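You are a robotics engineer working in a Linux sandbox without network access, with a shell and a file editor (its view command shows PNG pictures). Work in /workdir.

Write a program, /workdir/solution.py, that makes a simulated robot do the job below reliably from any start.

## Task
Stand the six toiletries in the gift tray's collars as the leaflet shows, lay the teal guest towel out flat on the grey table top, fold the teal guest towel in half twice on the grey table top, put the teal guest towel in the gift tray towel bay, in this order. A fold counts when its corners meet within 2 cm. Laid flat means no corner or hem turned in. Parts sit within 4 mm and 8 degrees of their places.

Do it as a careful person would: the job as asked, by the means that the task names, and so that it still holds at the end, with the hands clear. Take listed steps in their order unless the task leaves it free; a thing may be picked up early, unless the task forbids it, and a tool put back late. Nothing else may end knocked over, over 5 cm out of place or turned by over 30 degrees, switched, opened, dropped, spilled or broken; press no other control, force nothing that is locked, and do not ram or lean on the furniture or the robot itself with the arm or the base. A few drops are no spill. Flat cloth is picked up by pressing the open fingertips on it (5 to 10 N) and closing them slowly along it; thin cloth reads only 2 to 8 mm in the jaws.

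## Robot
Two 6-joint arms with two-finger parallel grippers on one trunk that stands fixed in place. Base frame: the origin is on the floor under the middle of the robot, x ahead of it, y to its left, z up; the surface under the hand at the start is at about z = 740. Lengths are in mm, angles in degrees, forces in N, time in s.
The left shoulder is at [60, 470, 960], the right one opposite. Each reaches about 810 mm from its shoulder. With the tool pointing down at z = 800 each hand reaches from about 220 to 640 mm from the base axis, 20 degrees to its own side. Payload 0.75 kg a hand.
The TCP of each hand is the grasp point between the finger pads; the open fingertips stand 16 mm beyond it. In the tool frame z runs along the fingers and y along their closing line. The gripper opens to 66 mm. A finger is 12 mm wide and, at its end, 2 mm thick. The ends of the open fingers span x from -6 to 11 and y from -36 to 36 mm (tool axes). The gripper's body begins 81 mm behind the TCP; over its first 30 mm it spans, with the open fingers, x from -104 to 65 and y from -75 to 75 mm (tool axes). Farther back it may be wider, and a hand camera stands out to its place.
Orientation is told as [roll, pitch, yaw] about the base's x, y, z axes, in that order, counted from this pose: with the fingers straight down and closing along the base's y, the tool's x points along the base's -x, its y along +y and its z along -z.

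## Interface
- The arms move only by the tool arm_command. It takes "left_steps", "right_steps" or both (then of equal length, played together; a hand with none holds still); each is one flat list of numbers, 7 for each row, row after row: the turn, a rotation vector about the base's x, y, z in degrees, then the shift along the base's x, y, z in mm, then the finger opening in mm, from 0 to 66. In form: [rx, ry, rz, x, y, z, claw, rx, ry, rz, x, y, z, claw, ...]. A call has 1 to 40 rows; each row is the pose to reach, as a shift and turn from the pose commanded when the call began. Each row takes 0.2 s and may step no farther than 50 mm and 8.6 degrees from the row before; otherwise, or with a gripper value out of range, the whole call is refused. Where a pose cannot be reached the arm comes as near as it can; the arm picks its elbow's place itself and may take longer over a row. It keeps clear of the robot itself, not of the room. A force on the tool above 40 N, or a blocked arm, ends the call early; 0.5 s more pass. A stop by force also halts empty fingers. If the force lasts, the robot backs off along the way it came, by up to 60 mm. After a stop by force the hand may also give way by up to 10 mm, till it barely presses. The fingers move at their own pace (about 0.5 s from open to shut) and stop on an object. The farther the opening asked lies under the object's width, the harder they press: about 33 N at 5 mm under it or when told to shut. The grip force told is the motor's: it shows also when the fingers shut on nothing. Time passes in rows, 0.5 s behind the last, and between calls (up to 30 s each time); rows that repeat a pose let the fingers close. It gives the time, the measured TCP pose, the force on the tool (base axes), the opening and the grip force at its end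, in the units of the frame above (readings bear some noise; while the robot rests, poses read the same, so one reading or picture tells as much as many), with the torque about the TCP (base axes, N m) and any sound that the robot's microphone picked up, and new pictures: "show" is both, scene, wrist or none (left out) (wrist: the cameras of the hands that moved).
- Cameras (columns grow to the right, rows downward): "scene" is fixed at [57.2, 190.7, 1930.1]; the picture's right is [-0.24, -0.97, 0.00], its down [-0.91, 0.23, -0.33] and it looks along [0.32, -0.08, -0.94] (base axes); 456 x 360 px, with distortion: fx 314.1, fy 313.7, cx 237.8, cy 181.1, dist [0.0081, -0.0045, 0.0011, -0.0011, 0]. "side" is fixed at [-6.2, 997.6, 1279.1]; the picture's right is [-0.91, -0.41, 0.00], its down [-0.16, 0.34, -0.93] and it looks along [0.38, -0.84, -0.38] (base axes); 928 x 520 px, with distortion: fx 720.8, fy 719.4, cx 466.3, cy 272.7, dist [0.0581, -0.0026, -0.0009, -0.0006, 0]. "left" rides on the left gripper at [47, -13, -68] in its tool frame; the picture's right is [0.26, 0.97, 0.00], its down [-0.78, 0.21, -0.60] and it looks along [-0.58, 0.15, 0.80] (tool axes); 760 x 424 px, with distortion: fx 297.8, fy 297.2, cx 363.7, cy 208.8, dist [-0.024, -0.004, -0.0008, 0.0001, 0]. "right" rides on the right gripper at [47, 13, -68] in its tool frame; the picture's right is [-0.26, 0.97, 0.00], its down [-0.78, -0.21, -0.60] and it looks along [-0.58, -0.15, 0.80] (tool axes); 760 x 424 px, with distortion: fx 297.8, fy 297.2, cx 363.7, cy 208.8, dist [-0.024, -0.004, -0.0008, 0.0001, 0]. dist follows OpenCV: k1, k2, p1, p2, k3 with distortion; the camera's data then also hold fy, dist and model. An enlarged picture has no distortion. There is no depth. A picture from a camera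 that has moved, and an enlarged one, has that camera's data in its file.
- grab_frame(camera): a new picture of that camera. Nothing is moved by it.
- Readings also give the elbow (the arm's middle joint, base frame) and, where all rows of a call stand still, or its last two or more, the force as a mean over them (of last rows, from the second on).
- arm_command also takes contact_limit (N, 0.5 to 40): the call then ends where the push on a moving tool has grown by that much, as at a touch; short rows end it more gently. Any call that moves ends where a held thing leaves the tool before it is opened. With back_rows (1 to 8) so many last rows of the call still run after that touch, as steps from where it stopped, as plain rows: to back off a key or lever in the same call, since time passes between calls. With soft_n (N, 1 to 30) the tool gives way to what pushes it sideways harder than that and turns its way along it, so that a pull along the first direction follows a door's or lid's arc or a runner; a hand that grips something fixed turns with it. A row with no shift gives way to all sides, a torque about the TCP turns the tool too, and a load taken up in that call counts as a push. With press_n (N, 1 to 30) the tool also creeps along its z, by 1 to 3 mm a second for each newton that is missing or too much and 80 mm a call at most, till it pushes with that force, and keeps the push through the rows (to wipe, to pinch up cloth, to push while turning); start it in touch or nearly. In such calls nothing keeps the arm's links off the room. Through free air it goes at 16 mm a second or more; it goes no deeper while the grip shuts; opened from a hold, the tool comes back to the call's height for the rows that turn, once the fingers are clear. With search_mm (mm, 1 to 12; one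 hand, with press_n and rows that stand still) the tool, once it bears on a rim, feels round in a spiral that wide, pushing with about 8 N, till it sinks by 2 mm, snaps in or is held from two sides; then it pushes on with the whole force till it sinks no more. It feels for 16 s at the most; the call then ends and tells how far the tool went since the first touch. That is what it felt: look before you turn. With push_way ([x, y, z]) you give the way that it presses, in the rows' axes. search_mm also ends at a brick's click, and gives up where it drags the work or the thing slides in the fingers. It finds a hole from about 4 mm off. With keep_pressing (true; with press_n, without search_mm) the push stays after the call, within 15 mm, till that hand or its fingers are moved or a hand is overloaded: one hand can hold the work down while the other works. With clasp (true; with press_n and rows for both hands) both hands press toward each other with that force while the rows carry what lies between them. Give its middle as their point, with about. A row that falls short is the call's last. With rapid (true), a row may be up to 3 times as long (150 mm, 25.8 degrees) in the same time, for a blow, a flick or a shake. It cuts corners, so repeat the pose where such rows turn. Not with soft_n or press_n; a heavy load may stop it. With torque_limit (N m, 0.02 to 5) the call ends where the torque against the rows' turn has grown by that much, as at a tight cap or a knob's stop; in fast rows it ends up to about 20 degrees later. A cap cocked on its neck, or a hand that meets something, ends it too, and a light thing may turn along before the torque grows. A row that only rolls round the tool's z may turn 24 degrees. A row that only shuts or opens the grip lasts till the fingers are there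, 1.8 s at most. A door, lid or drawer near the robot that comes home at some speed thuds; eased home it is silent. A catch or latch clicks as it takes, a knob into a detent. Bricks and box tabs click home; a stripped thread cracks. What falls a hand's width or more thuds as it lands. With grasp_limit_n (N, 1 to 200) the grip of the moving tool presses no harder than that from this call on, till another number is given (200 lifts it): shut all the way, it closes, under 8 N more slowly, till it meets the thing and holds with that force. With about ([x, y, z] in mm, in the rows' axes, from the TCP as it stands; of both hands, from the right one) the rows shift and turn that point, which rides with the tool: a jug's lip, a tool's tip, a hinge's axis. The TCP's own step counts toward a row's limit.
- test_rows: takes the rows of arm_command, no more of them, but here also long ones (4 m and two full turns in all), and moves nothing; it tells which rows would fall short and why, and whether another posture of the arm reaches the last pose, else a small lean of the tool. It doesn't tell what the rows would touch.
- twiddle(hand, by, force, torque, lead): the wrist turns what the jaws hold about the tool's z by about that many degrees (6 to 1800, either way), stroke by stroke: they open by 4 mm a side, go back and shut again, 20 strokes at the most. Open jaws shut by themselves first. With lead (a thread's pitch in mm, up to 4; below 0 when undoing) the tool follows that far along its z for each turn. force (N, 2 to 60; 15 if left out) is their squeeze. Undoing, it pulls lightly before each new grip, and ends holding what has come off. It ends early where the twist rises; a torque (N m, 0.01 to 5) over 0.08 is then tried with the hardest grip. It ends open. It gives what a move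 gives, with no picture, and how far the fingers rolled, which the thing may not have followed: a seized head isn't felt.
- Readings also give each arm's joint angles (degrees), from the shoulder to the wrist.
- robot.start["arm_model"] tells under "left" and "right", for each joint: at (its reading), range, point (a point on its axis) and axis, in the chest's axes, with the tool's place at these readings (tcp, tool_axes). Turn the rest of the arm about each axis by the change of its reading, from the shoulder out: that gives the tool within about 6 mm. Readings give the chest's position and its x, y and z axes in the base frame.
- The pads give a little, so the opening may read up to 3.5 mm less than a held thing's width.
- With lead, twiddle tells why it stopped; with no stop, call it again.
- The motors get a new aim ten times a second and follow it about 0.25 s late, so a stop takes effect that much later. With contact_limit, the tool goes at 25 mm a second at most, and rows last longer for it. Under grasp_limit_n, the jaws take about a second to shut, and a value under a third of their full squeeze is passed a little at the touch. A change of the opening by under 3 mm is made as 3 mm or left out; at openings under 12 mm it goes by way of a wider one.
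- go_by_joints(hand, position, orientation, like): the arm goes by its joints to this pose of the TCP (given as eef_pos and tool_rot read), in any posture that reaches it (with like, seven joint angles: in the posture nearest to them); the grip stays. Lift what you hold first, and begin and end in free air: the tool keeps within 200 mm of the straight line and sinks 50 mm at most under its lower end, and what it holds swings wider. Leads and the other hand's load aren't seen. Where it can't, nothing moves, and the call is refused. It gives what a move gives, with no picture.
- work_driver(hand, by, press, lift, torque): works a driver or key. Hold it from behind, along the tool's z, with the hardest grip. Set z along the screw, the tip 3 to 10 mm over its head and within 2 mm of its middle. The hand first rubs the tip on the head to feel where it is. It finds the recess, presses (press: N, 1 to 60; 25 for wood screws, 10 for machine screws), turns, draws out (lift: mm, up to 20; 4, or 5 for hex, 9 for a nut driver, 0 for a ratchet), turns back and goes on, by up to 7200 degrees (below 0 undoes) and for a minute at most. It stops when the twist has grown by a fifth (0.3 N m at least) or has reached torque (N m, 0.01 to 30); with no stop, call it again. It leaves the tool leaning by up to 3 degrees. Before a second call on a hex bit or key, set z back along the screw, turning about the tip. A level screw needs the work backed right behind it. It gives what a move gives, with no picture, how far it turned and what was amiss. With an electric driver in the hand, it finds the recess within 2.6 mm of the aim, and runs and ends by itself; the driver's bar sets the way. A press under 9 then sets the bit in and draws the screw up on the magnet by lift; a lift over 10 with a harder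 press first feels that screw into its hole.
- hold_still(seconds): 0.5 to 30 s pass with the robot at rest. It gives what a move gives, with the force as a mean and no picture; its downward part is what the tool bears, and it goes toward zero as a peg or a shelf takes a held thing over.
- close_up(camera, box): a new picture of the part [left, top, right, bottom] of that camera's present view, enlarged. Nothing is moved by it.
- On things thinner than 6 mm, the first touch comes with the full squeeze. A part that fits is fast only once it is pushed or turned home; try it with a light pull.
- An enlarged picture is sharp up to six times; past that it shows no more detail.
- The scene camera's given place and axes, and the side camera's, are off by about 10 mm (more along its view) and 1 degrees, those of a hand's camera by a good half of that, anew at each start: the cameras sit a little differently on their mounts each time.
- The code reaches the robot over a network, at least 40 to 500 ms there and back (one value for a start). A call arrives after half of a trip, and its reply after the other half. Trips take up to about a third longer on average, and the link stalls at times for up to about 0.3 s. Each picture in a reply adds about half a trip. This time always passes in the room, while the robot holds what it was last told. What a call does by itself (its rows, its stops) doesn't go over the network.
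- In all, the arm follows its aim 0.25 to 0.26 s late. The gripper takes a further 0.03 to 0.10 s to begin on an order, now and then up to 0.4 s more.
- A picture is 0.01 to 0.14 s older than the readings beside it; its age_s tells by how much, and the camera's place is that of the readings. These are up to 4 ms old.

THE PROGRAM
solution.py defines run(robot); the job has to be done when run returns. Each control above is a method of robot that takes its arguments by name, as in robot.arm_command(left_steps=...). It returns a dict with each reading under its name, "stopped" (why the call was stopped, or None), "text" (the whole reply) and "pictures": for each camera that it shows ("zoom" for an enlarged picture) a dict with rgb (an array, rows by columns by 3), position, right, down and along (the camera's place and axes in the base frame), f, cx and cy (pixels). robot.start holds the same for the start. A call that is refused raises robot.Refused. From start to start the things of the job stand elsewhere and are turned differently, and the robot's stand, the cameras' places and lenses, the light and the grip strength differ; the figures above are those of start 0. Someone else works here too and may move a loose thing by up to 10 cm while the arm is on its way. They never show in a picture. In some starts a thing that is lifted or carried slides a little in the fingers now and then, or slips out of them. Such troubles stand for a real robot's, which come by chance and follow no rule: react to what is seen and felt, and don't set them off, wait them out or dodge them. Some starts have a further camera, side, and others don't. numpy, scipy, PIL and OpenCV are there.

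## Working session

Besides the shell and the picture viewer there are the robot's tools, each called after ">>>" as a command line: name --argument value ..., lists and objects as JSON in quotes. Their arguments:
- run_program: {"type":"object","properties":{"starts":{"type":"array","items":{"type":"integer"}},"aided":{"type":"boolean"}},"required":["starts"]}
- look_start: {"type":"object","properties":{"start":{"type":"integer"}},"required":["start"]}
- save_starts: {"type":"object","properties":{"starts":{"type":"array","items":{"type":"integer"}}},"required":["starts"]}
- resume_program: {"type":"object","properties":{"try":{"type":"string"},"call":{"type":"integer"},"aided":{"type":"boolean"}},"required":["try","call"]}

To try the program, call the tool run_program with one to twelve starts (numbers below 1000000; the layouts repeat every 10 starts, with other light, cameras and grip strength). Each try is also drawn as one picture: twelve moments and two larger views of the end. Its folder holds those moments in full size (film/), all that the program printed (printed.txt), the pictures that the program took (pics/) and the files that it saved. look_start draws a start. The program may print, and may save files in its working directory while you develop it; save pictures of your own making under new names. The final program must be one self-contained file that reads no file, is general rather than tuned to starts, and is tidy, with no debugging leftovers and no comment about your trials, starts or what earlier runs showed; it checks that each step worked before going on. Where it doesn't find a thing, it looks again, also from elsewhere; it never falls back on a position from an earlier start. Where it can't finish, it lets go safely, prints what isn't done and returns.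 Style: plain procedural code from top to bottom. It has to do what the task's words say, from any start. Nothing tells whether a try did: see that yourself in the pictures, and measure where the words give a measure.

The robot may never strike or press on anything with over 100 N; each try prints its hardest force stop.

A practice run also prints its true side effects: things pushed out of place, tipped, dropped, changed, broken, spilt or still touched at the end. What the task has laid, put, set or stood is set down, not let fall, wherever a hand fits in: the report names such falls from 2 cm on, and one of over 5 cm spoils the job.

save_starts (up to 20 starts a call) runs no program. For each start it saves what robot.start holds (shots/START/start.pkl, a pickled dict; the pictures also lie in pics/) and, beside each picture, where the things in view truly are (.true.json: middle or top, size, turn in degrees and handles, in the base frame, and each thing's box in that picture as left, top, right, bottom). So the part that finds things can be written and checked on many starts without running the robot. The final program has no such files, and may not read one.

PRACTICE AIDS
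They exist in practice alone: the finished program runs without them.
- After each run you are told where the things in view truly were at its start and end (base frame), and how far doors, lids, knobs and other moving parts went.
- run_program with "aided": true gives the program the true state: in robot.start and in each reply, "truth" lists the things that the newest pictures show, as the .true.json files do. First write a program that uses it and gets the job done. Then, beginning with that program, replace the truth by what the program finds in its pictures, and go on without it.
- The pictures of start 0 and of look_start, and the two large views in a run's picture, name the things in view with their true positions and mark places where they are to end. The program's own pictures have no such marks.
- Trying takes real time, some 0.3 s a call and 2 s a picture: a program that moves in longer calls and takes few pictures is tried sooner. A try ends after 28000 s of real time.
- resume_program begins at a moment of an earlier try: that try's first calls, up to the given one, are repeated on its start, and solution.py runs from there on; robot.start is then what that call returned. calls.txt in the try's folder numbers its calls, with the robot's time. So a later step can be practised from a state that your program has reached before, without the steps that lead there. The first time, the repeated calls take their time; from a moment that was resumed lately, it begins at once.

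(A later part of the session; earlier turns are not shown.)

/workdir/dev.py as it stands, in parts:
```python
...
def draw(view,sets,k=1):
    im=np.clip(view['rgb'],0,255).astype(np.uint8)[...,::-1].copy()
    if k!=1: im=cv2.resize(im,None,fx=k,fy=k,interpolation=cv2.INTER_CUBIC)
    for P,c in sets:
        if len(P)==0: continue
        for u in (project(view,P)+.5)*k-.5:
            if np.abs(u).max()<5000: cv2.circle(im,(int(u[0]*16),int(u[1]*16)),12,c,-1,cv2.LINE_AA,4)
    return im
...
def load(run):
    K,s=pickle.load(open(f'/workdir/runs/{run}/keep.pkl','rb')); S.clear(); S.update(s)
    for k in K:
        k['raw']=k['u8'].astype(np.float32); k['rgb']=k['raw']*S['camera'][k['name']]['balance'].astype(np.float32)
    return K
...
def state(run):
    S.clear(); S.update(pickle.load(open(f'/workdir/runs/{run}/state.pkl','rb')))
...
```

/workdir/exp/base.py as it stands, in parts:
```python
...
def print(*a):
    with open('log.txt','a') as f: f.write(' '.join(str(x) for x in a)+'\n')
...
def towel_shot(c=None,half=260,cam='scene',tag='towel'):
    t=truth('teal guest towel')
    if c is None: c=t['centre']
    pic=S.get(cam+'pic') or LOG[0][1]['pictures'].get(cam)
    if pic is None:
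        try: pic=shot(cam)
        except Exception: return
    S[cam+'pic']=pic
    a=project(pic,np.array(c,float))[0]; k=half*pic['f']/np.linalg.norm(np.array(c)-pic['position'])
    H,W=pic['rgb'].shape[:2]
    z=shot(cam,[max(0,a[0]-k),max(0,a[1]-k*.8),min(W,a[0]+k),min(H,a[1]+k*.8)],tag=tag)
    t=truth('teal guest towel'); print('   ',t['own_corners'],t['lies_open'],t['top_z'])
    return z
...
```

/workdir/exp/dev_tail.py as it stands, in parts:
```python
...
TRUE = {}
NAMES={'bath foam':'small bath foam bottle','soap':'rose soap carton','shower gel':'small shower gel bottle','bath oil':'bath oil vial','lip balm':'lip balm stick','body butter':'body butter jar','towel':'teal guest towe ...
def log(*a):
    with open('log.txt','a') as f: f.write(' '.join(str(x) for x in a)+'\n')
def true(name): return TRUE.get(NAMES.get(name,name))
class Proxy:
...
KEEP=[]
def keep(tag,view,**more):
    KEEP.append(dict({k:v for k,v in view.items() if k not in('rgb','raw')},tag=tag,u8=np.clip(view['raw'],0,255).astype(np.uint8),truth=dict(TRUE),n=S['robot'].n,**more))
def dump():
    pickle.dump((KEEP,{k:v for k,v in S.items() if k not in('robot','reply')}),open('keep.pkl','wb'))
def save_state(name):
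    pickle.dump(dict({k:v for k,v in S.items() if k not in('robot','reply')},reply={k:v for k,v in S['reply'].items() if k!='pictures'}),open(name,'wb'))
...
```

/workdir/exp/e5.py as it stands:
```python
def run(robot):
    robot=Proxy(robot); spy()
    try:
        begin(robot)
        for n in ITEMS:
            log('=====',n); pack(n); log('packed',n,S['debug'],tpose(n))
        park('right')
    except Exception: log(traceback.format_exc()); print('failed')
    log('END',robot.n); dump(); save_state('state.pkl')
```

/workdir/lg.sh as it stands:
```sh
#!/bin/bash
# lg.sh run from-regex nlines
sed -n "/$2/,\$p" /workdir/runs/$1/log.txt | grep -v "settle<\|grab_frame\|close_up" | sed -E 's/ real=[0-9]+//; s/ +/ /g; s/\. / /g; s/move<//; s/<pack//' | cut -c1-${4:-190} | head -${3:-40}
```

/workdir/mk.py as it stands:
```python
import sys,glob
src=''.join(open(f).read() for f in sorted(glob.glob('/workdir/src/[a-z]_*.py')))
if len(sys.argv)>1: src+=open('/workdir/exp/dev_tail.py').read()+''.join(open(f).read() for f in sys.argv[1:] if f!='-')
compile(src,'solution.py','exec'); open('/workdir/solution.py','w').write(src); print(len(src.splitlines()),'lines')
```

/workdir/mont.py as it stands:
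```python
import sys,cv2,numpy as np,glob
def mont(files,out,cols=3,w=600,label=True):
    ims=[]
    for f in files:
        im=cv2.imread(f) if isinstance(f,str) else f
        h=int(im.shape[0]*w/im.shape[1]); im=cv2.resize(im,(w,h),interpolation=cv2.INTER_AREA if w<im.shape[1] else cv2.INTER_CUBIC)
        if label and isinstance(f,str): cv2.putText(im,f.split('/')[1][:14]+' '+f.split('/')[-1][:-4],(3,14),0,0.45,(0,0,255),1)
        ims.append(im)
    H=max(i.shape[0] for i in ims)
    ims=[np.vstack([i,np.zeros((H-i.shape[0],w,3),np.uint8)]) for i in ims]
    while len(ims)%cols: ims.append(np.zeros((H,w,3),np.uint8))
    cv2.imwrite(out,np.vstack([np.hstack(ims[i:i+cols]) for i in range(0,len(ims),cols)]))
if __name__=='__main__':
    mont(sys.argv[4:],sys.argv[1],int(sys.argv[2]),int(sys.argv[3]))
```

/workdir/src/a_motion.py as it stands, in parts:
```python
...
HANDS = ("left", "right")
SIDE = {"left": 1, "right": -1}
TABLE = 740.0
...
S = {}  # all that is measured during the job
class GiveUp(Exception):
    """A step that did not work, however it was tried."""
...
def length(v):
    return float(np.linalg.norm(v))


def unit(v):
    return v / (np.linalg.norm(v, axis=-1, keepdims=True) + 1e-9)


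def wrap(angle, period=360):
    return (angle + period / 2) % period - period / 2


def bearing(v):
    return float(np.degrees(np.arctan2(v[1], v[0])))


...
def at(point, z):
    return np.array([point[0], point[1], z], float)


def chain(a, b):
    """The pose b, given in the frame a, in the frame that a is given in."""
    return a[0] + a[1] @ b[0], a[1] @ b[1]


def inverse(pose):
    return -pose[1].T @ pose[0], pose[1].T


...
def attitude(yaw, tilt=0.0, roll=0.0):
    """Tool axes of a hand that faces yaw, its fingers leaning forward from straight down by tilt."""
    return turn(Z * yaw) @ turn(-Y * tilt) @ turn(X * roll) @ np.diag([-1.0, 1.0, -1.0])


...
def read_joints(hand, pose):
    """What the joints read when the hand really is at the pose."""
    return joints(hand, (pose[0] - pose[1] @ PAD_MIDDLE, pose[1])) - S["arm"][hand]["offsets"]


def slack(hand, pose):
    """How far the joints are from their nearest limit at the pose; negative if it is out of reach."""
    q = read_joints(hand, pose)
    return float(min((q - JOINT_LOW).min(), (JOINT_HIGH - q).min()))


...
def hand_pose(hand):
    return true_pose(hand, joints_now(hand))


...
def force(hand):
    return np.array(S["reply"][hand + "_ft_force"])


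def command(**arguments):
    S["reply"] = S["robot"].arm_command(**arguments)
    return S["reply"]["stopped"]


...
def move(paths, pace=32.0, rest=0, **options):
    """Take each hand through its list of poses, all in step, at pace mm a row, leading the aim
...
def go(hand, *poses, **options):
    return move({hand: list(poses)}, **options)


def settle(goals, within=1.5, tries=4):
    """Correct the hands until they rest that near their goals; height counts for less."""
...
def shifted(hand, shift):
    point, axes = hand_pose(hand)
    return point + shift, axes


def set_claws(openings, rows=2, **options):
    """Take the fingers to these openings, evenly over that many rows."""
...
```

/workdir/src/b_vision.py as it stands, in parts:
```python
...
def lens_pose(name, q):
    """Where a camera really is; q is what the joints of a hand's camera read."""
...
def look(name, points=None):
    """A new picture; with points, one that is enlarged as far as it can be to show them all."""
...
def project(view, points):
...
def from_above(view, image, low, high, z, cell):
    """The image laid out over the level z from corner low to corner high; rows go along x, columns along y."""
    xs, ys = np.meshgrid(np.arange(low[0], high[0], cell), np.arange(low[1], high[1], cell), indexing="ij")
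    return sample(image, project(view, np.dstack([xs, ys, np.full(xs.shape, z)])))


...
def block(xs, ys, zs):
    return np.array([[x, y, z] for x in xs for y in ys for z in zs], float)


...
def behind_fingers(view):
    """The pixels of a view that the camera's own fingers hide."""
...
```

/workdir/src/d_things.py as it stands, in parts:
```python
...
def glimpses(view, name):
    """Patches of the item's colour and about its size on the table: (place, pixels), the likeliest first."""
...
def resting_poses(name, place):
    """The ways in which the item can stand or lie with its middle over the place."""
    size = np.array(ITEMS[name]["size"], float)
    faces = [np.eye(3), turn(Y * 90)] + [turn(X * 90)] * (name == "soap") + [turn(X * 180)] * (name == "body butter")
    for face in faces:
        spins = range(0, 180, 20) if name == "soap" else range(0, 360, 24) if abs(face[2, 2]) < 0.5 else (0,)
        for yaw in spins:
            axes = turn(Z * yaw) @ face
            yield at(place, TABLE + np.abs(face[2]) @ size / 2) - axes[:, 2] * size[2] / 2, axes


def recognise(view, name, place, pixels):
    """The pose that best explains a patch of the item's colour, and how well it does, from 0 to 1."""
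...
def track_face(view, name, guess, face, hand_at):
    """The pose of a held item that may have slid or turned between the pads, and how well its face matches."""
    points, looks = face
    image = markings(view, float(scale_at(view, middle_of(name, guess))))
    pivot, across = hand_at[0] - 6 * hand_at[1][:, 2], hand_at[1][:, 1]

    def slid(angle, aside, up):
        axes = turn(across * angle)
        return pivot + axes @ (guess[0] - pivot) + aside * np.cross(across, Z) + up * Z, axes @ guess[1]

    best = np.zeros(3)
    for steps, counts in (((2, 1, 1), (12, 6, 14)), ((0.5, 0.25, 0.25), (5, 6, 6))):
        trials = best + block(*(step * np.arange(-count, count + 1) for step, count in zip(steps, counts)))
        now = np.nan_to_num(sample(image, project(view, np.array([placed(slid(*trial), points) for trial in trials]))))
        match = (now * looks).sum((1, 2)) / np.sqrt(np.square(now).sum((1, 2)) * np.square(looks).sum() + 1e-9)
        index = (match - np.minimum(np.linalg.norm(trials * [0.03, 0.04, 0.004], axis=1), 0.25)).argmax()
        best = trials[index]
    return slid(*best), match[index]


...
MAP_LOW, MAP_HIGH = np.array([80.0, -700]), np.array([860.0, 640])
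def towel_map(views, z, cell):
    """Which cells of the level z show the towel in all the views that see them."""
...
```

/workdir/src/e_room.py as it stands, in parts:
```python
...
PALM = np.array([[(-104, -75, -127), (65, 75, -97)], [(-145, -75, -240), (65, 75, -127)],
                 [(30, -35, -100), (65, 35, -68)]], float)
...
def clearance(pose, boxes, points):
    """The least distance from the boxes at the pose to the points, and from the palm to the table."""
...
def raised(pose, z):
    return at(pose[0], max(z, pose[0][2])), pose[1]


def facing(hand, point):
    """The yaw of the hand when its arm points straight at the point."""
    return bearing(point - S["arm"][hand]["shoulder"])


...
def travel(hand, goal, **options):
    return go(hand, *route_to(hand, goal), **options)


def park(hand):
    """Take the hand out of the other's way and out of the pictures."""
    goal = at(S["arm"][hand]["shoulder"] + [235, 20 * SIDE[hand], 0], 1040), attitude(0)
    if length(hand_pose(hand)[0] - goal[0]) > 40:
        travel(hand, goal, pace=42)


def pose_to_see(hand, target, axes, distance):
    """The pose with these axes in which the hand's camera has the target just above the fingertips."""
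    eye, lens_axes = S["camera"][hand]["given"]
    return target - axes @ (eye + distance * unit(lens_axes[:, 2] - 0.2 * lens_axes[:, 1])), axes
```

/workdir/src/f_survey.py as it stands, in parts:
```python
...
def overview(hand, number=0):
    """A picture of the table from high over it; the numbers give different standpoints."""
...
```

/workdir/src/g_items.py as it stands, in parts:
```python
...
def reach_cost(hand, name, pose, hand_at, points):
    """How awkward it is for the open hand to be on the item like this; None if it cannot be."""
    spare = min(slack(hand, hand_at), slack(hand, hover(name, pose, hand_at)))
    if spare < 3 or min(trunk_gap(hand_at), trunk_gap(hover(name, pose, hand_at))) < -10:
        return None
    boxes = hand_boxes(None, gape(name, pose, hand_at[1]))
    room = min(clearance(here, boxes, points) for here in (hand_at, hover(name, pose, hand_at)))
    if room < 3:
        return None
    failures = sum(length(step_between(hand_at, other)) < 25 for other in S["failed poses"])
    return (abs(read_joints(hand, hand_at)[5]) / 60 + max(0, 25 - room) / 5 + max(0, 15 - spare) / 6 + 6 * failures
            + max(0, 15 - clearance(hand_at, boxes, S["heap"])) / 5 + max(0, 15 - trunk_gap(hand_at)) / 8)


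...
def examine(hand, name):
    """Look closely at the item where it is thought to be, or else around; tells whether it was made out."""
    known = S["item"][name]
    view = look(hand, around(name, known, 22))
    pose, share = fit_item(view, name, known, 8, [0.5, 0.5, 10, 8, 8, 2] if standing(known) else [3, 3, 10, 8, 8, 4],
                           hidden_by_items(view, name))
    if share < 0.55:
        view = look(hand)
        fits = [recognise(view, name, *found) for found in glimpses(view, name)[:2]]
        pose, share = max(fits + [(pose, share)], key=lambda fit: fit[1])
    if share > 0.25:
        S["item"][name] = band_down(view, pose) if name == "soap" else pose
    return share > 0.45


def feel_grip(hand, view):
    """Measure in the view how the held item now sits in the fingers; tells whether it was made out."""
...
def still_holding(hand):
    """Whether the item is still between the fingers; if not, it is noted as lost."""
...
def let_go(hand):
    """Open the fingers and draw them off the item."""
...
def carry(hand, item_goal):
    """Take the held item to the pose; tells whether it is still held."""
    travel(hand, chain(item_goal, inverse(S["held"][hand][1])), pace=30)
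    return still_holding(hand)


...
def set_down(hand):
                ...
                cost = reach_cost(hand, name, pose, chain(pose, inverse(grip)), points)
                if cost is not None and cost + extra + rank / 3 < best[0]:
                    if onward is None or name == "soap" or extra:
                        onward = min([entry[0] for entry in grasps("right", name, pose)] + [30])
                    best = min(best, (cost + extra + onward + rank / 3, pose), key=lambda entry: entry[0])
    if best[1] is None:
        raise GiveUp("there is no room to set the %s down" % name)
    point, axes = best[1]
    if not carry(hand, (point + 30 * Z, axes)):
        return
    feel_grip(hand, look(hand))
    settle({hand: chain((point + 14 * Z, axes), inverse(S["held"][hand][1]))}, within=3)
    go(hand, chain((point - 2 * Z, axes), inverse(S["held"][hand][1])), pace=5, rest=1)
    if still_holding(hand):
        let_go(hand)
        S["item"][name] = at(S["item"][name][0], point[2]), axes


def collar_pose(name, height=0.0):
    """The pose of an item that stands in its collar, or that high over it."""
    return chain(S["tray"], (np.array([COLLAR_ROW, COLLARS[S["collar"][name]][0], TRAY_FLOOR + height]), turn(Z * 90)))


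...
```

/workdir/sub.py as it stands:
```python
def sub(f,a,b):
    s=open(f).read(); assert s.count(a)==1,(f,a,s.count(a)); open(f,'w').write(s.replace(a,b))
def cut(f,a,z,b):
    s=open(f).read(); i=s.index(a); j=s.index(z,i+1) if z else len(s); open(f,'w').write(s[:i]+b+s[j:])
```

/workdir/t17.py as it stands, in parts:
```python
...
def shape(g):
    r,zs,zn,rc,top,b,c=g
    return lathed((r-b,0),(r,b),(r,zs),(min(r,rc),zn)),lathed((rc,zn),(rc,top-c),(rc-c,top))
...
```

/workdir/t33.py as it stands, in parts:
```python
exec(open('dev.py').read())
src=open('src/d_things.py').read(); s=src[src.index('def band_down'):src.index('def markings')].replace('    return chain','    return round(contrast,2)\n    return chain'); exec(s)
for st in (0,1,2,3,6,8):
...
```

```bash
cd /workdir && grep -h "DROPPED" runs/014_start*/log.txt | cut -c1-40 | tr '\n' ';'; echo; f(){ sed -E 's/ real=[0-9]+//; s/ +/ /g; s/ g=[0-9.]+//; s/ t=[0-9]+//; s/step=\[[^]]*\]//; s/move<//' | cut -c1-150; }; for s in 2 7; do grep -B4 "force on the\|above 40\|stopped in row" runs/014_start$s/log.txt | grep -v "grab_frame\|close_up\|tray share" | f | head -14; echo; done;  ./lg.sh 014_start2 "DROPPED lip" 400 135 | grep "fit \|GAVE\|DROPPED\|set_claws" | f | head -7
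```

```text
DROPPED bath foam [371.8 369.4 890. ];DROPPED soap [370.6 123.  813.5];DROPPED body butter [444.8 159.3 800.1];DROPPED lip balm [464.6 -45.3 890. ];DROPPED bath oil [316.9 114.4 803. ];DROPPED shower gel [287.8  66.6 890. ];DROPPED bath foam [341.6 -29.9 890. ];DROPPED body butter [ 430.  -295.8  890.;DROPPED bath oil [360.2  30.1 801.7];DROPPED shower gel [556.5 296.4 940. ];DROPPED soap [364.7 -21.  774.6];DROPPED body butter [382.3  95.6 890. ];DROPPED lip balm [352.2  48.1 778.1];DROPPED bath oil [403.8  38.5 890. ];
#216 settle<set_down<insert r n=2 [319.8 67.9 809.9] F=[-1.2 1.9 17.2] o=23.0 
#217 settle<set_down<insert r n=2 [319.3 66.4 809. ] F=[ 0.5 3.1 24. ] o=23.0 
#218 settle<set_down<insert r n=2 [319.3 67.3 807. ] F=[ -7.3 -16.5 28.5] o=23.0 
#219 settle<set_down<insert r n=2 [319.6 67.5 805.9] F=[-2.9 -2.7 34.7] o=23.0 
#220 set_down<insert r n=7 [320.5 68.3 792.4] F=[-0.9 -0.6 -1.1] o=23.0 stopped in row 6 (right hand): the force on the tool passed its limit at 40 N 

 fit soap pick share=0.97  mid=[316.2 -14.4 772.9] tilt=0.3 true=[313. -16. 775. 60. 0.]
#194 set_claws<pick<pack r n=7 [317.9 -12.2 782.1] F=[-4.4 -6.9 2.2] o=23.0 
#196 pick<pack r n=2 [317. -13.8 811.9] F=[-0.1 -0.4 -6.7] o=23.0 
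#197 travel<travel_ r n=24 [323.1 -49.4 892. ] F=[-1.7 -3.7 -0.4] o=0.0 stopped in row 5 (right hand): the held thing left the tool; the commanded pos
--
#336 travel<travel_ l n=22 [311.6 26.9 788.5] F=[0.7 0.8 2.8] o=40.3 
 track body butter match=0.51  err_rel_tray=[ -0.6 -7.5 -11.8] true=[311. 22. 788. 37. 134.]
#338 settle<set_down<pack l n=6 [317.2 29.6 789.4] F=[-4.4 5.6 26.2] o=40.3 
#339 settle<set_down<pack l n=2 [317.9 29.6 790.1] F=[-1.3 0.2 2. ] o=40.3 stopped in row 2 (left hand): the force on the tool passed its limit at 47 
#340 set_down<pack l n=7 [319. 29.4 790.5] F=[-1.7 -1.1 2.7] o=40.3 stopped in row 5 (left hand): the force on the tool passed its limit at 47 N (the 

DROPPED lip balm [464.6 -45.3 890 ]
#349 set_claws<still_holding<carry<sight_collar r n=2 [483.4 -89.6 953.9] F=[-1.3 -1.8 -0.8] o=65.9 
 fit lip balm examine share=0.00  mid=[499.1 21.4 751.2] tilt=89.8 true=[471 -14 787 178 86.]
 fit lip balm examine share=0.00  mid=[451.9 -28.9 749.8] tilt=90.0 true=[471 -14 787 178 86.]
 fit lip balm examine share=0.00  mid=[478 -24.6 752.4] tilt=89.8 true=[471 -14 787 178 86.]
 fit lip balm examine share=0.42  mid=[470.5 -23.8 753.3] tilt=88.2 true=[471 -14 787 178 86.]
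 fit lip balm examine share=0.00  mid=[500.9 22.6 748.9] tilt=90.0 true=[471 -14 787 178 86.]
```

```bash
cd /workdir && f(){ sed -E 's/ real=[0-9]+//; s/ +/ /g; s/ g=[0-9.]+//; s/ t=[0-9]+//; s/move<//' | cut -c1-170; }; sed -n '/#198 /,/#216 /p' runs/014_start2/log.txt | grep "track\|fit \|lower_into" | f | tail -9; sed -n '/#325 /,/#336 /p' runs/014_start7/log.txt | grep "track\|fit \|set_claws" | f
```

```text
 fit soap examine share=0.99 step=[-0.1 0.2 0.3 0.6 2.5 0.3] mid=[339.1 46.7 775.3] tilt=0.2 true=[ 337. 43. 775. -120. 0.]
 fit soap pick share=1.01 step=[ 0.2 0. -0. 0.1 -0. 0.6] mid=[339.2 46.5 775.9] tilt=0.2 true=[ 337. 43. 775. -120. 0.]
 track soap match=0.26 step=[ -0.5 -0. -0. 0. -1.9 -15.5] err_rel_tray=[ 0.3 5.3 12.8] true=[ 433. -400. 804. -90. 0.]
 track soap match=0.25 step=[ 0. 0. 0. -0.4 -0.7 -14.2] err_rel_tray=[ 3.1 6.9 12.9] true=[ 312. 55. 775. -121. 1.]
 fit body butter examine share=0.43 step=[ 0.1 0.1 3.4 3.1 -0.3 5.6] mid=[373.7 96.8 766. ] tilt=0.3 true=[371. 97. 760. -48. 180.]
 fit body butter examine share=0.68 step=[ 0.4 0.9 -2.3 0.7 -0.1 -0.6] mid=[371.2 97.2 760.8] tilt=179.8 true=[371. 97. 760. -48. 180.]
 fit body butter pick share=0.69 step=[ 0.1 0.2 -1.3 0.8 -0.2 -1.1] mid=[371.9 97. 759.7] tilt=179.6 true=[371. 97. 760. -48. 180.]
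#333 set_claws<pick<pack l n=7 [375. 95.7 769.6] F=[-3.7 5.7 2.9] o=40.6 
```

```bash
cd /workdir && python3 - <<'E'
from sub import *
g='src/g_items.py'
cut(g,'''    if not carry(hand, (point + 30 * Z, axes)):''','def collar_pose','''    if not carry(hand, (point + 40 * Z, axes)):
        return
    feel_grip(hand, look(hand))
    for height in (30, 21, 13, 5, -2):
        if go(hand, chain((point + height * Z, axes), inverse(S["held"][hand][1])), pace=5) or force(hand)[2] > 9:
            break
    if still_holding(hand):
        let_go(hand)
        S["item"][name] = at(S["item"][name][0], point[2]), axes


''')
sub(g,'''    if room < 3:
        return None''','''    if room < 3 or clearance(hand_at, [(boxes[0][0], PALM)], S["heap"]) < 3:
        return None''')
cut(g,'''    if share < 0.55:
        view = look(hand)''','''    if share > 0.25:''','''    if share < 0.55:
        view = look(hand)
        for lift in (0, 18, 36):
            if share < 0.55:
                fits = [recognise(view, name, place + lift * Z, pixels) for place, pixels in glimpses(view, name)[:2]]
                pose, share = max(fits + [(pose, share)], key=lambda fit: fit[1] - 0.003 * abs(fit[0][0][2] - TABLE))
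''')
d='src/d_things.py'
sub(d,'yield at(place, TABLE + np.abs(face[2]) @ size / 2) - axes','yield place + Z * (np.abs(face[2]) @ size / 2) - axes')
sub(d,'(12, 6, 14)), ((0.5','(10, 5, 24)), ((0.5')
E
python3 mk.py exp/e5.py; cat exp/e4.py 2>/dev/null | head -5; ls exp; cat runs/012_start8/calls.txt | tail -2;  cat runs/012_start3/calls.txt | tail -1; for s in 0 1 6; do tail -1 runs/012_start$s/calls.txt; done;  for s in 4 5 7 9; do tail -1 runs/011_start$s/calls.txt; done
```

```text
1616 lines
def run(robot):
    robot=Proxy(robot)
    try:
        set_up_arms(robot); set_up_cameras(robot)
        S.update(leaflet=None,item={},heap=np.empty((0,3)))
base.py
dev_tail.py
e1.py
e2.py
e3.py
e4.py
e5.py
e6.py
295 400.9 s close_up
296 402.9 s arm_command
292 457.0 s arm_command
302 413.2 s arm_command
308 441.4 s arm_command
325 440.8 s arm_command
301 445.9 s arm_command
294 446.0 s arm_command
319 547.2 s arm_command
351 529.6 s arm_command
```

View /workdir/runs/012_start8/film.png

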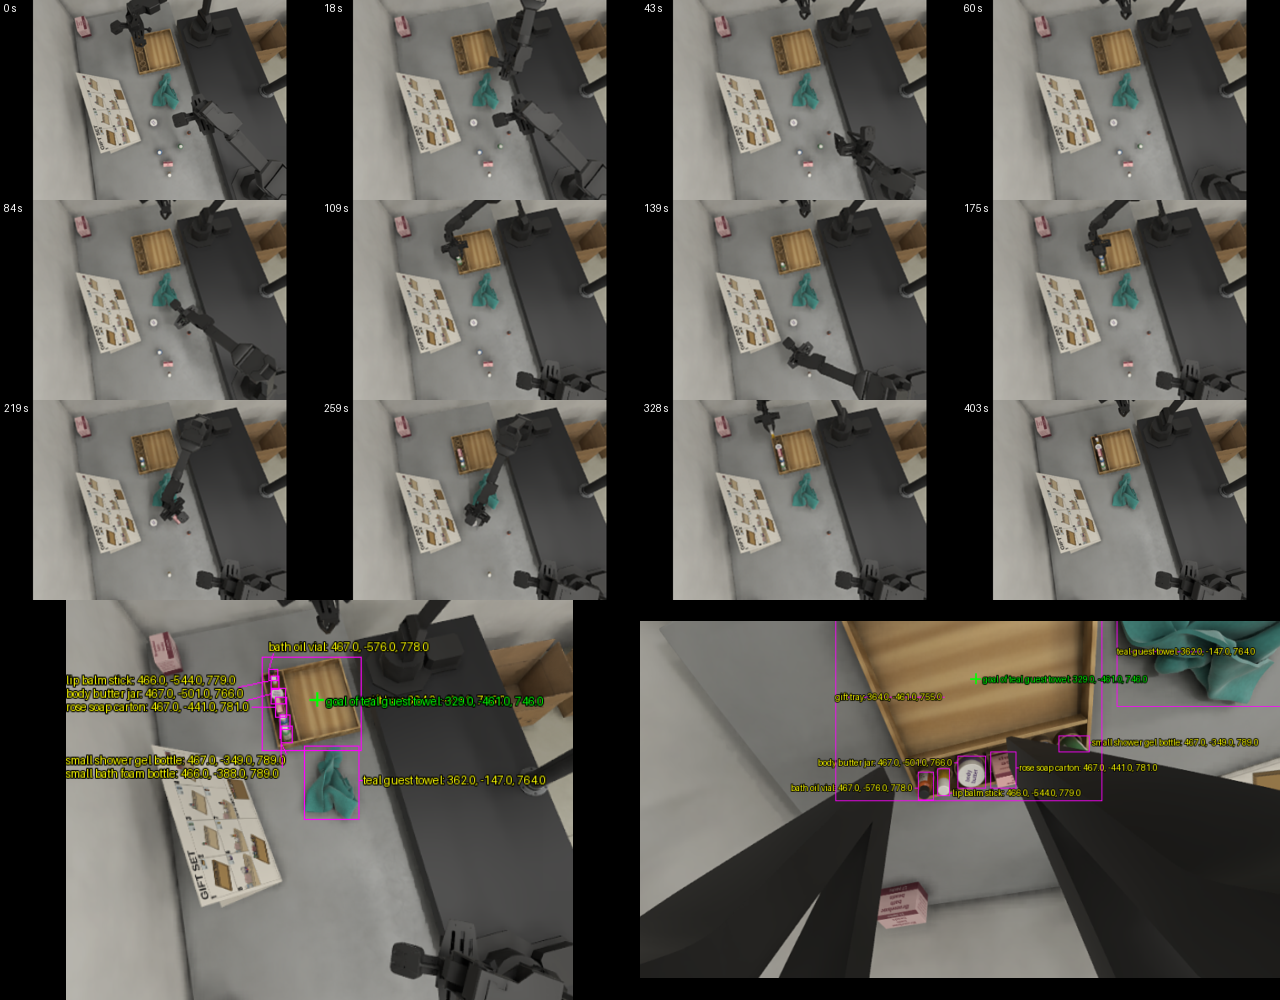

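```bash
cd /workdir && cat >> exp/dev_tail.py <<'E'
import glob
def resume(robot):
    r=robot.start
    for f in sorted(glob.glob('/workdir/runs/*/state*.pkl'),reverse=True):
        try: s=pickle.load(open(f,'rb'))
        except Exception: continue
        p=s.get('reply',{})
        if abs(p.get('time',-9)-r['time'])<.3 and all(length(np.array(p[h+'_eef_pos'])-r[h+'_eef_pos'])<3 for h in HANDS):
            S.update(s); S.update(robot=robot,reply=r); robot.n=s.get('calls',0) or int(open(f.rsplit('/',1)[0]+'/calls.txt').read().splitlines()[-1].split()[0]); log('resumed',f); return
    raise RuntimeError('no state')
def mark(tag=''):
    S['calls']=S['robot'].n; save_state(f'state_{S["calls"]}.pkl'); log('MARK',tag,S['calls'])
def tc(fresh=True):
    if fresh: S['robot'].grab_frame(camera='scene')
    t=true('towel'); return np.array(t['own_corners'],float)
def snap(tag,cam='scene'):
    v=look(cam,block((170,640),(-260,330),(TABLE,)) if cam=='scene' else None); keep(tag,v); t=true('towel')
    log('SNAP',tag,np.array(t['own_corners']).round().astype(int).tolist(),'open',t.get('lies_open'),'top',t.get('top_z')); return v
E
cat > exp/w0.py <<'E'
def pinch0(hand,point,axes,gape=45,press=7):
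    S['arm'][hand]['claw']=float(gape)
    travel(hand,(at(point,TABLE+70),axes),pace=40)
    go(hand,(at(point,TABLE+14),axes),pace=15); settle({hand:(at(point,TABLE+14),axes)},within=2.5)
    key=hand+'_steps'
    command(**{key:[0,0,0,0,0,0,float(gape)]*8},press_n=press,push_way=[0,0,-1])
    command(**{key:[float(v) for w in np.r_[np.linspace(gape,0,10),0] for v in (0,0,0,0,0,0,w)]},press_n=press,push_way=[0,0,-1])
    S['arm'][hand]['claw']=0.; S['arm'][hand]['lag']=np.zeros(6)
def body(robot):
    park('left'); snap('start'); 
    v=overview('right',1); keep('ov',v)
    c=tc(); A=c[c[:,1].argmin()]; mid=np.array(true('towel')['centre']); d=unit((mid-A)*[1,1,0])
    ax=attitude(bearing(d),10)
    travel('right',pose_to_see('right',A+60*d,ax,200)); keep('close',look('right'))
    pinch0('right',A+25*d,ax)
    mark('pinched')
    ax=attitude(60,35)
    go('right',shifted('right',60*Z),(np.array([380,-20,1190.]),ax),pace=30)
    snap('hang'); mark('hang')
    go('right',(np.array([380,200,1190.]),attitude(60,45)),(np.array([380,200,1130.]),attitude(60,45)),(np.array([380,-180,800.]),attitude(70,15)),(np.array([380,-220,755.]),attitude(70,15)),pace=25)
    set_claws({'right':45},rows=4); go('right',shifted('right',80*Z)); park('right'); snap('laid'); keep('ov',overview('left',1)); mark('laid')
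E
cat > exp/wrun.py <<'E'
def run(robot):
    robot=Proxy(robot)
    try:
        resume(robot); S['heap']=np.empty((0,3)); body(robot)
    except Exception: log(traceback.format_exc()); print('failed')
    log('END',robot.n); dump()
E
cat > sv.py <<'E'
import sys; exec(open('dev.py').read())
ims=[]
for run in sys.argv[3:]:
    K=load(run)
    for k in K:
        im=draw(k,[]); t=k['truth'].get('teal guest towel')
        if t:
            for i,u in enumerate(project(k,np.array(t['own_corners'],float))):
                if np.abs(u).max()<3000: cv2.putText(im,str(i),(int(u[0])-5,int(u[1])+5),0,.6,(0,0,255),2)
        cv2.putText(im,f"{k['tag']} {k['n']}",(5,22),0,.7,(0,255,255),2); ims.append(im)
mont(ims,'v/a.png',int(sys.argv[1]),int(sys.argv[2]))
E
python3 mk.py exp/w0.py exp/wrun.py
```

```text
1652 lines
```

>>> resume_program --try "012_start8" --call 296 --aided true

```text
start 8: the program ran to its end; ended at 447 s after 21 calls; force stops 0; side effects: none; picture: runs/015_start8/film.png
truly, at the start (base frame, mm): small shower gel bottle middle [365.0, 186.0, 783.0], turned 171.0 degrees; small bath foam bottle middle [486.0, 189.0, 783.0], turned 138.0 degrees; rose soap carton middle [456.0, 260.0, 775.0], turned -11.0 degrees; body butter jar middle [483.0, 16.0, 760.0], turned 115.0 degrees; lip balm stick middle [462.0, 317.0, 773.0], turned 52.0 degrees; bath oil vial middle [294.0, 125.0, 772.0], turned 94.0 degrees; teal guest towel middle [362.0, -147.0, 764.0], its own corners [[359.0, -67.0, 743.0], [306.0, -154.0, 743.0], [308.0, -286.0, 743.0], [415.0, -75.0, 753.0]], 23% lying open; grey table top top [528.0, -150.0, 740.0], turned 90.0 degrees; gift tray towel bay top [328.0, -460.0, 746.0], turned 90.0 degrees;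 gift tray middle [363.0, -460.0, 755.0], turned -90.0 degrees; gift set leaflet middle [708.0, -93.0, 873.0], turned -81.0 degrees
truly, at the end (base frame, mm): small shower gel bottle middle [467.0, -349.0, 789.0], turned -171.0 degrees; small bath foam bottle middle [466.0, -388.0, 789.0], turned 167.0 degrees; rose soap carton middle [467.0, -441.0, 781.0], turned -90.0 degrees; body butter jar middle [467.0, -501.0, 766.0], turned 160.0 degrees; lip balm stick middle [466.0, -544.0, 779.0], turned 2.0 degrees; bath oil vial middle [467.0, -576.0, 778.0], turned 110.0 degrees; teal guest towel middle [363.0, -23.0, 751.0], its own corners [[348.0, 140.0, 757.0], [305.0, 26.0, 743.0], [371.0, -257.0, 750.0], [397.0, -50.0, 743.0]], 42% lying open; grey table top top [528.0, -150.0, 740.0], turned 90.0 degrees; gift tray towel bay top [329.0, -461.0, 746.0], turned 90.0 degrees; gift tray middle [364.0, -461.0, 755.0], turned -90.0 degrees
```

```bash
cd /workdir && cut -c1-170 runs/015_start8/log.txt | grep -v "grab_f\|close_up" | sed -E 's/ +/ /g; s/move<//' | tail -17 && python3 sv.py 3 520 015_start8
```

```text
#304 t=412 real=15 travel<pinch0 r n=1 [ 319.9 -262.1 811.1] F=[-1.9 -4.2 1.4] o=45.5 g=0.0 
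#305 t=413 real=18 pinch0<body r n=4 [ 312.8 -265.9 753.1] F=[1.6 0.6 3.7] o=45.5 g=0.0 
#306 t=414 real=21 settle<pinch0<body r n=1 [ 318.2 -262.3 753.8] F=[-4.3 -3.3 1.5] o=45.5 g=0.1 
#307 t=416 real=30 pinch0<body r n=8 [ 322.1 -259.5 744.9] F=[-2.2 -2.9 5.7] o=45.4 g=0.0 {'press_n': 7, 'push_way': [0, 0, -1]} 
#308 t=421 real=49 pinch0<body r n=11 [ 324.8 -256.1 745.1] F=[-3.2 -1.3 9.9] o=3.8 g=32.6 {'press_n': 7, 'push_way': [0, 0, -1]} 
MARK pinched 308
#309 t=426 real=64 body r n=18 [ 377.9 -18.3 1173.7] F=[ -7.1 -11.2 -10.1] o=3.8 g=33.0 
SNAP hang [[387, 68, 770], [333, 62, 897], [359, -39, 1164], [320, -59, 937]] open 0.14 top 1191.0
MARK hang 310
#311 t=434 real=93 body r n=36 [ 374.3 -226.8 761.1] F=[0.8 1.7 3.7] o=3.8 g=33.6 
#312 t=440 real=110 set_claws<body r n=4 [ 373.2 -227.8 759.1] F=[0.4 0.2 1.7] o=44.8 g=0.0 
#313 t=441 real=113 body r n=3 [ 378.4 -224.7 840. ] F=[-1. 0.3 -4.3] o=44.8 g=0.0 
#314 t=444 real=116 travel<park r n=12 [ 295.7 -489. 1045.3] F=[-0.6 -0.3 -4.4] o=44.8 g=0.0 
SNAP laid [[348, 140, 757], [305, 26, 743], [371, -257, 750], [397, -50, 743]] open 0.42 top 786.0
#316 t=447 real=119 travel<overview l n=9 [ 259.8 152.9 1068.8] F=[-6. 9.3 -5.9] o=33.8 g=0.0 
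MARK laid 317
END 317
```

View /workdir/v/a.png

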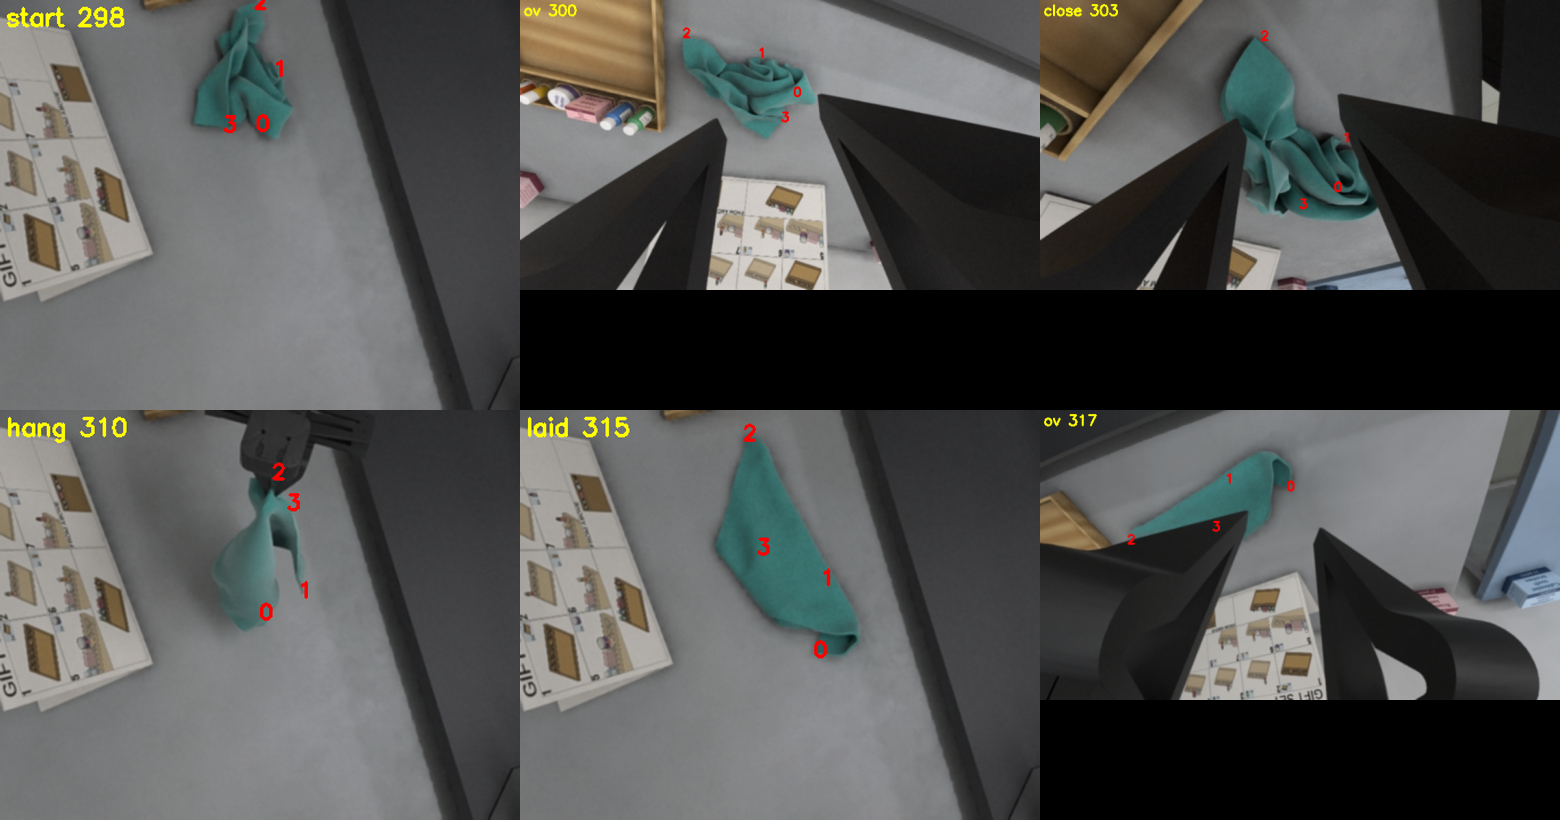

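```bash
cd /workdir && cat > src/h_cloth.py <<'E'


# ---------------------------------------------------------------- the towel's outline

TOWEL, PLY = 300.0, 6.0


def outline_of(cloth, low, cell):
    """Points 2 mm apart around a map's patch, anticlockwise."""
    contour = max(cv2.findContours(cloth.astype(np.uint8), cv2.RETR_EXTERNAL, cv2.CHAIN_APPROX_NONE)[0], key=len)
    loop = low + cell * contour[:, 0, ::-1]
    loop = (np.roll(loop, 1, axis=0) + loop + np.roll(loop, -1, axis=0)) / 3
    loop = np.r_[loop, loop[:1]]
    way = np.r_[0, np.cumsum(np.linalg.norm(np.diff(loop, axis=0), axis=1))]
    marks = np.arange(0, way[-1], 2.0)
    return np.c_[np.interp(marks, way, loop[:, 0]), np.interp(marks, way, loop[:, 1]), np.full(len(marks), TABLE)]


def vertices(loop, arm=36):
    """The outline's convex points, each with its index, its angle and the direction inward."""
    ahead, behind = (np.roll(loop, sign * arm // 2, axis=0) - loop for sign in (-1, 1))
    angles = np.degrees(np.arctan2(np.cross(ahead, behind)[:, 2], np.sum(ahead * behind, 1))) % 360
    least = np.min([np.roll(angles, shift) for shift in range(-arm // 3, arm // 3 + 1)], axis=0)
    return [dict(index=i, point=loop[i], angle=angles[i], inward=unit(unit(ahead[i]) + unit(behind[i])))
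            for i in np.flatnonzero((angles == least) & (angles < 150))]


def survey_towel():
    """The towel's outline, from both hands' cameras and the fixed one."""
    y = max(0.0, S["tray"][0][1] + 315)
    poses = {hand: (np.array([S["tray"][0][0] - 60, y + SIDE[hand] * 190, 1090]), attitude(-SIDE[hand] * 60, 25))
             for hand in HANDS}
    move({hand: [raised(hand_pose(hand), 900), pose] for hand, pose in poses.items()}, pace=42)
    return [look(hand) for hand in HANDS] + [look("scene", block((150, 700), (-300, 400), (TABLE,)))]


# ---------------------------------------------------------------- holding cloth

def pinch(goals, gape=40.0):
    """Press the open fingertips on the cloth at these poses and close them along it."""
    for hand in goals:
        S["arm"][hand]["claw"] = gape
    above = {hand: (at(point, TABLE + 22), axes) for hand, (point, axes) in goals.items()}
    move({hand: [pose] for hand, pose in above.items()}, pace=16)
    settle(above, within=2.5)
    move({hand: [goal] for hand, goal in goals.items()}, pace=6)
    for widths in ([gape] * 5, [*np.linspace(gape, 0, 9), 0]):
        command(press_n=7, push_way=[0, 0, -1],
                **{hand + "_steps": [float(v) for width in widths for v in (0, 0, 0, 0, 0, 0, width)] for hand in goals})
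    for hand in goals:
        S["arm"][hand].update(claw=0.0, lag=np.zeros(6))
E
cat > exp/w1.py <<'E'
def body(robot):
    for v in survey_towel(): keep('sv',v)
    for x,yy,yaw,tilt in ((-60,190,60,0),(0,120,80,-10),(-110,150,30,0)):
        y=0
        move({h:[(np.array([S['tray'][0][0]+x,y+SIDE[h]*(yy+60),1090]),attitude(-SIDE[h]*yaw,tilt))] for h in HANDS},pace=42)
        for h in HANDS: keep('sv',look(h))
E
python3 mk.py exp/w1.py exp/wrun.py; cat > t34.py <<'E'
exec(open('dev.py').read())
state('012_start8')
G=block(np.arange(200,581,10),np.arange(-220,221,10),(TABLE,))
def cover(hand,pose,op=66):
    v=dict(S['camera'][hand]['lens'],name=hand,pose=lens_pose(hand,read_joints(hand,pose)),opening=op)
    u=project(v,G); ok=((u>0)&(u<v['size']-1)).all(1)&((G-v['pose'][0])@v['pose'][1][:,2]>50); ui=np.clip(u.astype(int),0,v['size']-1)
    ray=unit(G-v['pose'][0])
    return ok&~behind_fingers(v)[ui[:,1],ui[:,0]]&(ray[:,2]<-.6)
res=[]
for x in (230,300,380,450):
 for y in (130,220,300):
  for z in (1080,1160,1240):
   for yaw in (0,-30,-60,-90):
    for tilt in (-20,0,15,30,45):
      p=(np.array([x,y,z],float),attitude(yaw,tilt))
      if slack('left',p)<4: continue
      a=cover('left',p); b=a.reshape(39,45)[:,::-1].ravel()
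      res.append(((a|b).mean(),(a&b).mean(),a.mean(),x,y,z,yaw,tilt))
res.sort(key=lambda r:-r[0]-.2*r[1])
for r in res[:12]: print(np.round(r,2))
E
python3 t34.py
```

```text
1688 lines
[   1.      0.98    0.99  300.    300.   1160.    -90.     15.  ]
[   1.      0.95    0.98  230.    300.   1240.    -90.     15.  ]
[   1.      0.93    0.96  380.    300.   1160.    -90.     15.  ]
[   0.99    0.94    0.97  300.    300.   1160.    -90.      0.  ]
[   0.99    0.95    0.97  300.    220.   1160.    -90.      0.  ]
[   1.      0.87    0.94  230.    300.   1160.    -90.     15.  ]
[   0.99    0.93    0.96  230.    300.   1240.    -60.     15.  ]
[   1.      0.84    0.92  230.    220.   1240.    -60.     15.  ]
[   1.      0.83    0.92  230.    220.   1160.    -60.      0.  ]
[   1.      0.82    0.91  230.    130.   1160.    -30.      0.  ]
[   0.97    0.95    0.96  380.    300.   1160.    -90.      0.  ]
[   1.      0.78    0.89  230.    220.   1160.    -90.     15.  ]
```

```bash
cd /workdir && python3 - <<'E'
from sub import *
h='src/h_cloth.py'
cut(h,'def survey_towel','''

# ---------------------------------------------------------------- holding''','''def stand_off(middle):
    """Open both hands and take them high up on either side of the point, looking at it."""
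    paths = {}
    for hand in HANDS:
        S["arm"][hand]["claw"] = 66.0
        y = np.clip(middle[1], -120, 160) + SIDE[hand] * 290
        goal = np.array([np.clip(middle[0] - 60, 290, 400), y, 1150]), attitude(-SIDE[hand] * 88, 10)
        paths[hand] = [raised(hand_pose(hand), 900), goal]
    move(paths, pace=42)


def survey_towel():
    """Both hands' views of the towel, and its outline."""
    for _ in range(3):
        stand_off(S["towel"])
        views = [look(hand) for hand in HANDS]
        cloth = towel_map(views, TABLE + PLY / 2, 2.0)
        if cloth.sum() < 1000:
            cloth = towel_map([look("scene")], TABLE + PLY, 2.0)
            if cloth.sum() < 1000:
                break
            views = []
        last, S["towel"] = S["towel"], at(MAP_LOW + 2.0 * np.argwhere(cloth).mean(0), TABLE)
        if views and length(S["towel"] - last) < 110:
            return views, outline_of(cloth, MAP_LOW, 2.0)
    raise GiveUp("the towel is nowhere to be seen")
''')
E
cat >> exp/dev_tail.py <<'E'
def show(tag):
    views,loop=survey_towel(); t=true('towel'); C=np.array(t['own_corners'],float); V=vertices(loop)
    KEEP.append(dict(tag=tag,map=[np.nan_to_num(from_above(v,np.where(behind_fingers(v)[...,None],np.float32(0),v['rgb']),(130,-330),(700,370),TABLE+3,1.5)).clip(0,255).astype(np.uint8) for v in views],loop=loop,V=V,C=C,n=S['robot'].n))
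    log('SHOW',tag,C.round().astype(int).tolist(),'open',t.get('lies_open'),'top',t.get('top_z'))
    return views,loop,V
E
cat > sv.py <<'E'
import sys; exec(open('dev.py').read())
ims=[]; both=len(sys.argv)>4
for run in sys.argv[3].split(','):
    K,s=pickle.load(open(f'runs/{run}/keep.pkl','rb')); S.update(s)
    for k in K:
        if 'map' in k:
          for m in k['map'][:1+both]:
            im=np.ascontiguousarray(m[::-1,::-1,::-1]); px=lambda p:(int(im.shape[1]-1-(p[1]+330)/1.5),int(im.shape[0]-1-(p[0]-130)/1.5))
            for p in k['loop'][::2]: cv2.circle(im,px(p),0,(0,255,255),-1)
            for v in k['V']: cv2.line(im,px(v['point']),px(v['point']-15*v['inward']),(255,0,0),2); cv2.putText(im,str(int(v['angle'])),px(v['point']-30*v['inward']),0,.4,(255,0,0),1)
            for i,c in enumerate(k['C']): cv2.putText(im,str(i),(px(c)[0]-5,px(c)[1]+5),0,.55,(0,0,255),2)
            cv2.putText(im,f"{k['tag']} {k['n']}",(5,18),0,.6,(0,255,255),2); ims.append(im)
        elif 'u8' in k:
            k['rgb']=k['u8']; im=draw(k,k.get('sets',[])); t=k['truth'].get('teal guest towel')
            if t:
              for i,u in enumerate(project(k,np.array(t['own_corners'],float))):
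                if np.abs(u).max()<3000: cv2.putText(im,str(i),(int(u[0])-5,int(u[1])+5),0,.8,(0,0,255),2)
            cv2.putText(im,f"{k['tag']} {k['n']}",(5,28),0,.9,(0,255,255),2); ims.append(im)
mont(ims,'v/a.png',int(sys.argv[1]),int(sys.argv[2]))
E
cat > exp/w1.py <<'E'
def hand_on(hand,v,inset=20):
    p=v['point']+inset*v['inward']; yaw=bearing(v['inward']); f=facing(hand,p)
    yaw=f+wrap(yaw-f,180)
    return at(p,TABLE+7),attitude(yaw,8)
def spread(vs,span=None):
    goals={h:hand_on(h,v) for h,v in vs.items()}
    for h in HANDS: S['arm'][h]['claw']=40.
    move({h:[(at(g[0],900),g[1])] for h,g in goals.items()},pace=42)
    pinch(goals); mark('pinched')
    chord=goals['left'][0]-goals['right'][0]; d=length(chord); spin=90-bearing(chord)
    c=max(0,S['tray'][0][1]+315); x0=S['tray'][0][0]-118
    yaws={h:np.clip(wrap(bearing(-goals[h][1][:,0])+spin+45*SIDE[h],180)-45*SIDE[h],*sorted((10*SIDE[h],-80*SIDE[h]))) for h in HANDS}; log('yaws',yaws,'d',d)
    def both(x,z,d,tilt): return {h:(np.array([x,c+SIDE[h]*d/2,z]),attitude(yaws[h],tilt)) for h in HANDS}
    def path(*ps,**o): return move({h:[p[h] for p in ps] for h in HANDS},**o)
    up={h:shifted(h,120*Z) for h in HANDS}; d=span or d
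    path(up,both(x0+180,1100,d-30,25),pace=30)
    for k in range(0 if span else 16):
        path(both(x0+180,1100,d-15,25),pace=6); gap=length(hand_pose('left')[0]-hand_pose('right')[0]); pull=(force('right')[1]-force('left')[1])/2
        log('   stretch',round(d-15),round(gap),round(pull,1),force('left'),force('right'))
        if k==0: base=pull
        if pull>base+6: d-=25; break
        d+=12
    snap('hang'); mark('hang')
    path(both(x0+290,1075,d,25),both(x0+280,1020,d,25),both(x0+30,790,d,5),both(x0,752,d,0),pace=22)
    set_claws({h:40 for h in HANDS},rows=4); path({h:shifted(h,60*Z) for h in HANDS},pace=15)
def body(robot):
    S['towel']=np.array([360,-20,740.])
    views,loop,V=show('kite'); C=tc(False)
    A=min(V,key=lambda v:v['point'][1]); P=max(V,key=lambda v:v['point'][0]); log(A,P)
    spread(dict(left=P,right=A)); show('laid'); mark('laid')
E
python3 mk.py exp/w1.py exp/wrun.py; tail -2 runs/015_start8/calls.txt
```

```text
1736 lines
316 447.0 s arm_command
317 447.1 s grab_frame
```

>>> resume_program --try "015_start8" --call 317 --aided true

```text
start 8: the program ran to its end; ended at 501 s after 28 calls; force stops 0; side effects: none; picture: runs/016_start8/film.png
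truly, at the start (base frame, mm): small shower gel bottle middle [365.0, 186.0, 783.0], turned 171.0 degrees; small bath foam bottle middle [486.0, 189.0, 783.0], turned 138.0 degrees; rose soap carton middle [456.0, 260.0, 775.0], turned -11.0 degrees; body butter jar middle [483.0, 16.0, 760.0], turned 115.0 degrees; lip balm stick middle [462.0, 317.0, 773.0], turned 52.0 degrees; bath oil vial middle [294.0, 125.0, 772.0], turned 94.0 degrees; teal guest towel middle [362.0, -147.0, 764.0], its own corners [[359.0, -67.0, 743.0], [306.0, -154.0, 743.0], [308.0, -286.0, 743.0], [415.0, -75.0, 753.0]], 23% lying open; grey table top top [528.0, -150.0, 740.0], turned 90.0 degrees; gift tray towel bay top [328.0, -460.0, 746.0], turned 90.0 degrees; gift tray middle [363.0, -460.0, 755.0], turned -90.0 degrees; gift set leaflet middle [708.0, -93.0, 873.0], turned -81.0 degrees
truly, at the end (base frame, mm): small shower gel bottle middle [467.0, -349.0, 789.0], turned -171.0 degrees; small bath foam bottle middle [466.0, -388.0, 789.0], turned 167.0 degrees; rose soap carton middle [467.0, -441.0, 781.0], turned -90.0 degrees; body butter jar middle [467.0, -501.0, 766.0], turned 160.0 degrees; lip balm stick middle [466.0, -544.0, 779.0], turned 2.0 degrees; bath oil vial middle [467.0, -576.0, 778.0], turned 110.0 degrees; teal guest towel middle [325.0, 47.0, 746.0], its own corners [[451.0, 229.0, 744.0], [503.0, -63.0, 745.0], [248.0, -132.0, 769.0], [318.0, 123.0, 751.0]], 76% lying open; grey table top top [528.0, -150.0, 740.0], turned 90.0 degrees; gift tray towel bay top [329.0, -461.0, 746.0], turned 90.0 degrees; gift tray middle [364.0, -461.0, 755.0], turned -90.0 degrees
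```

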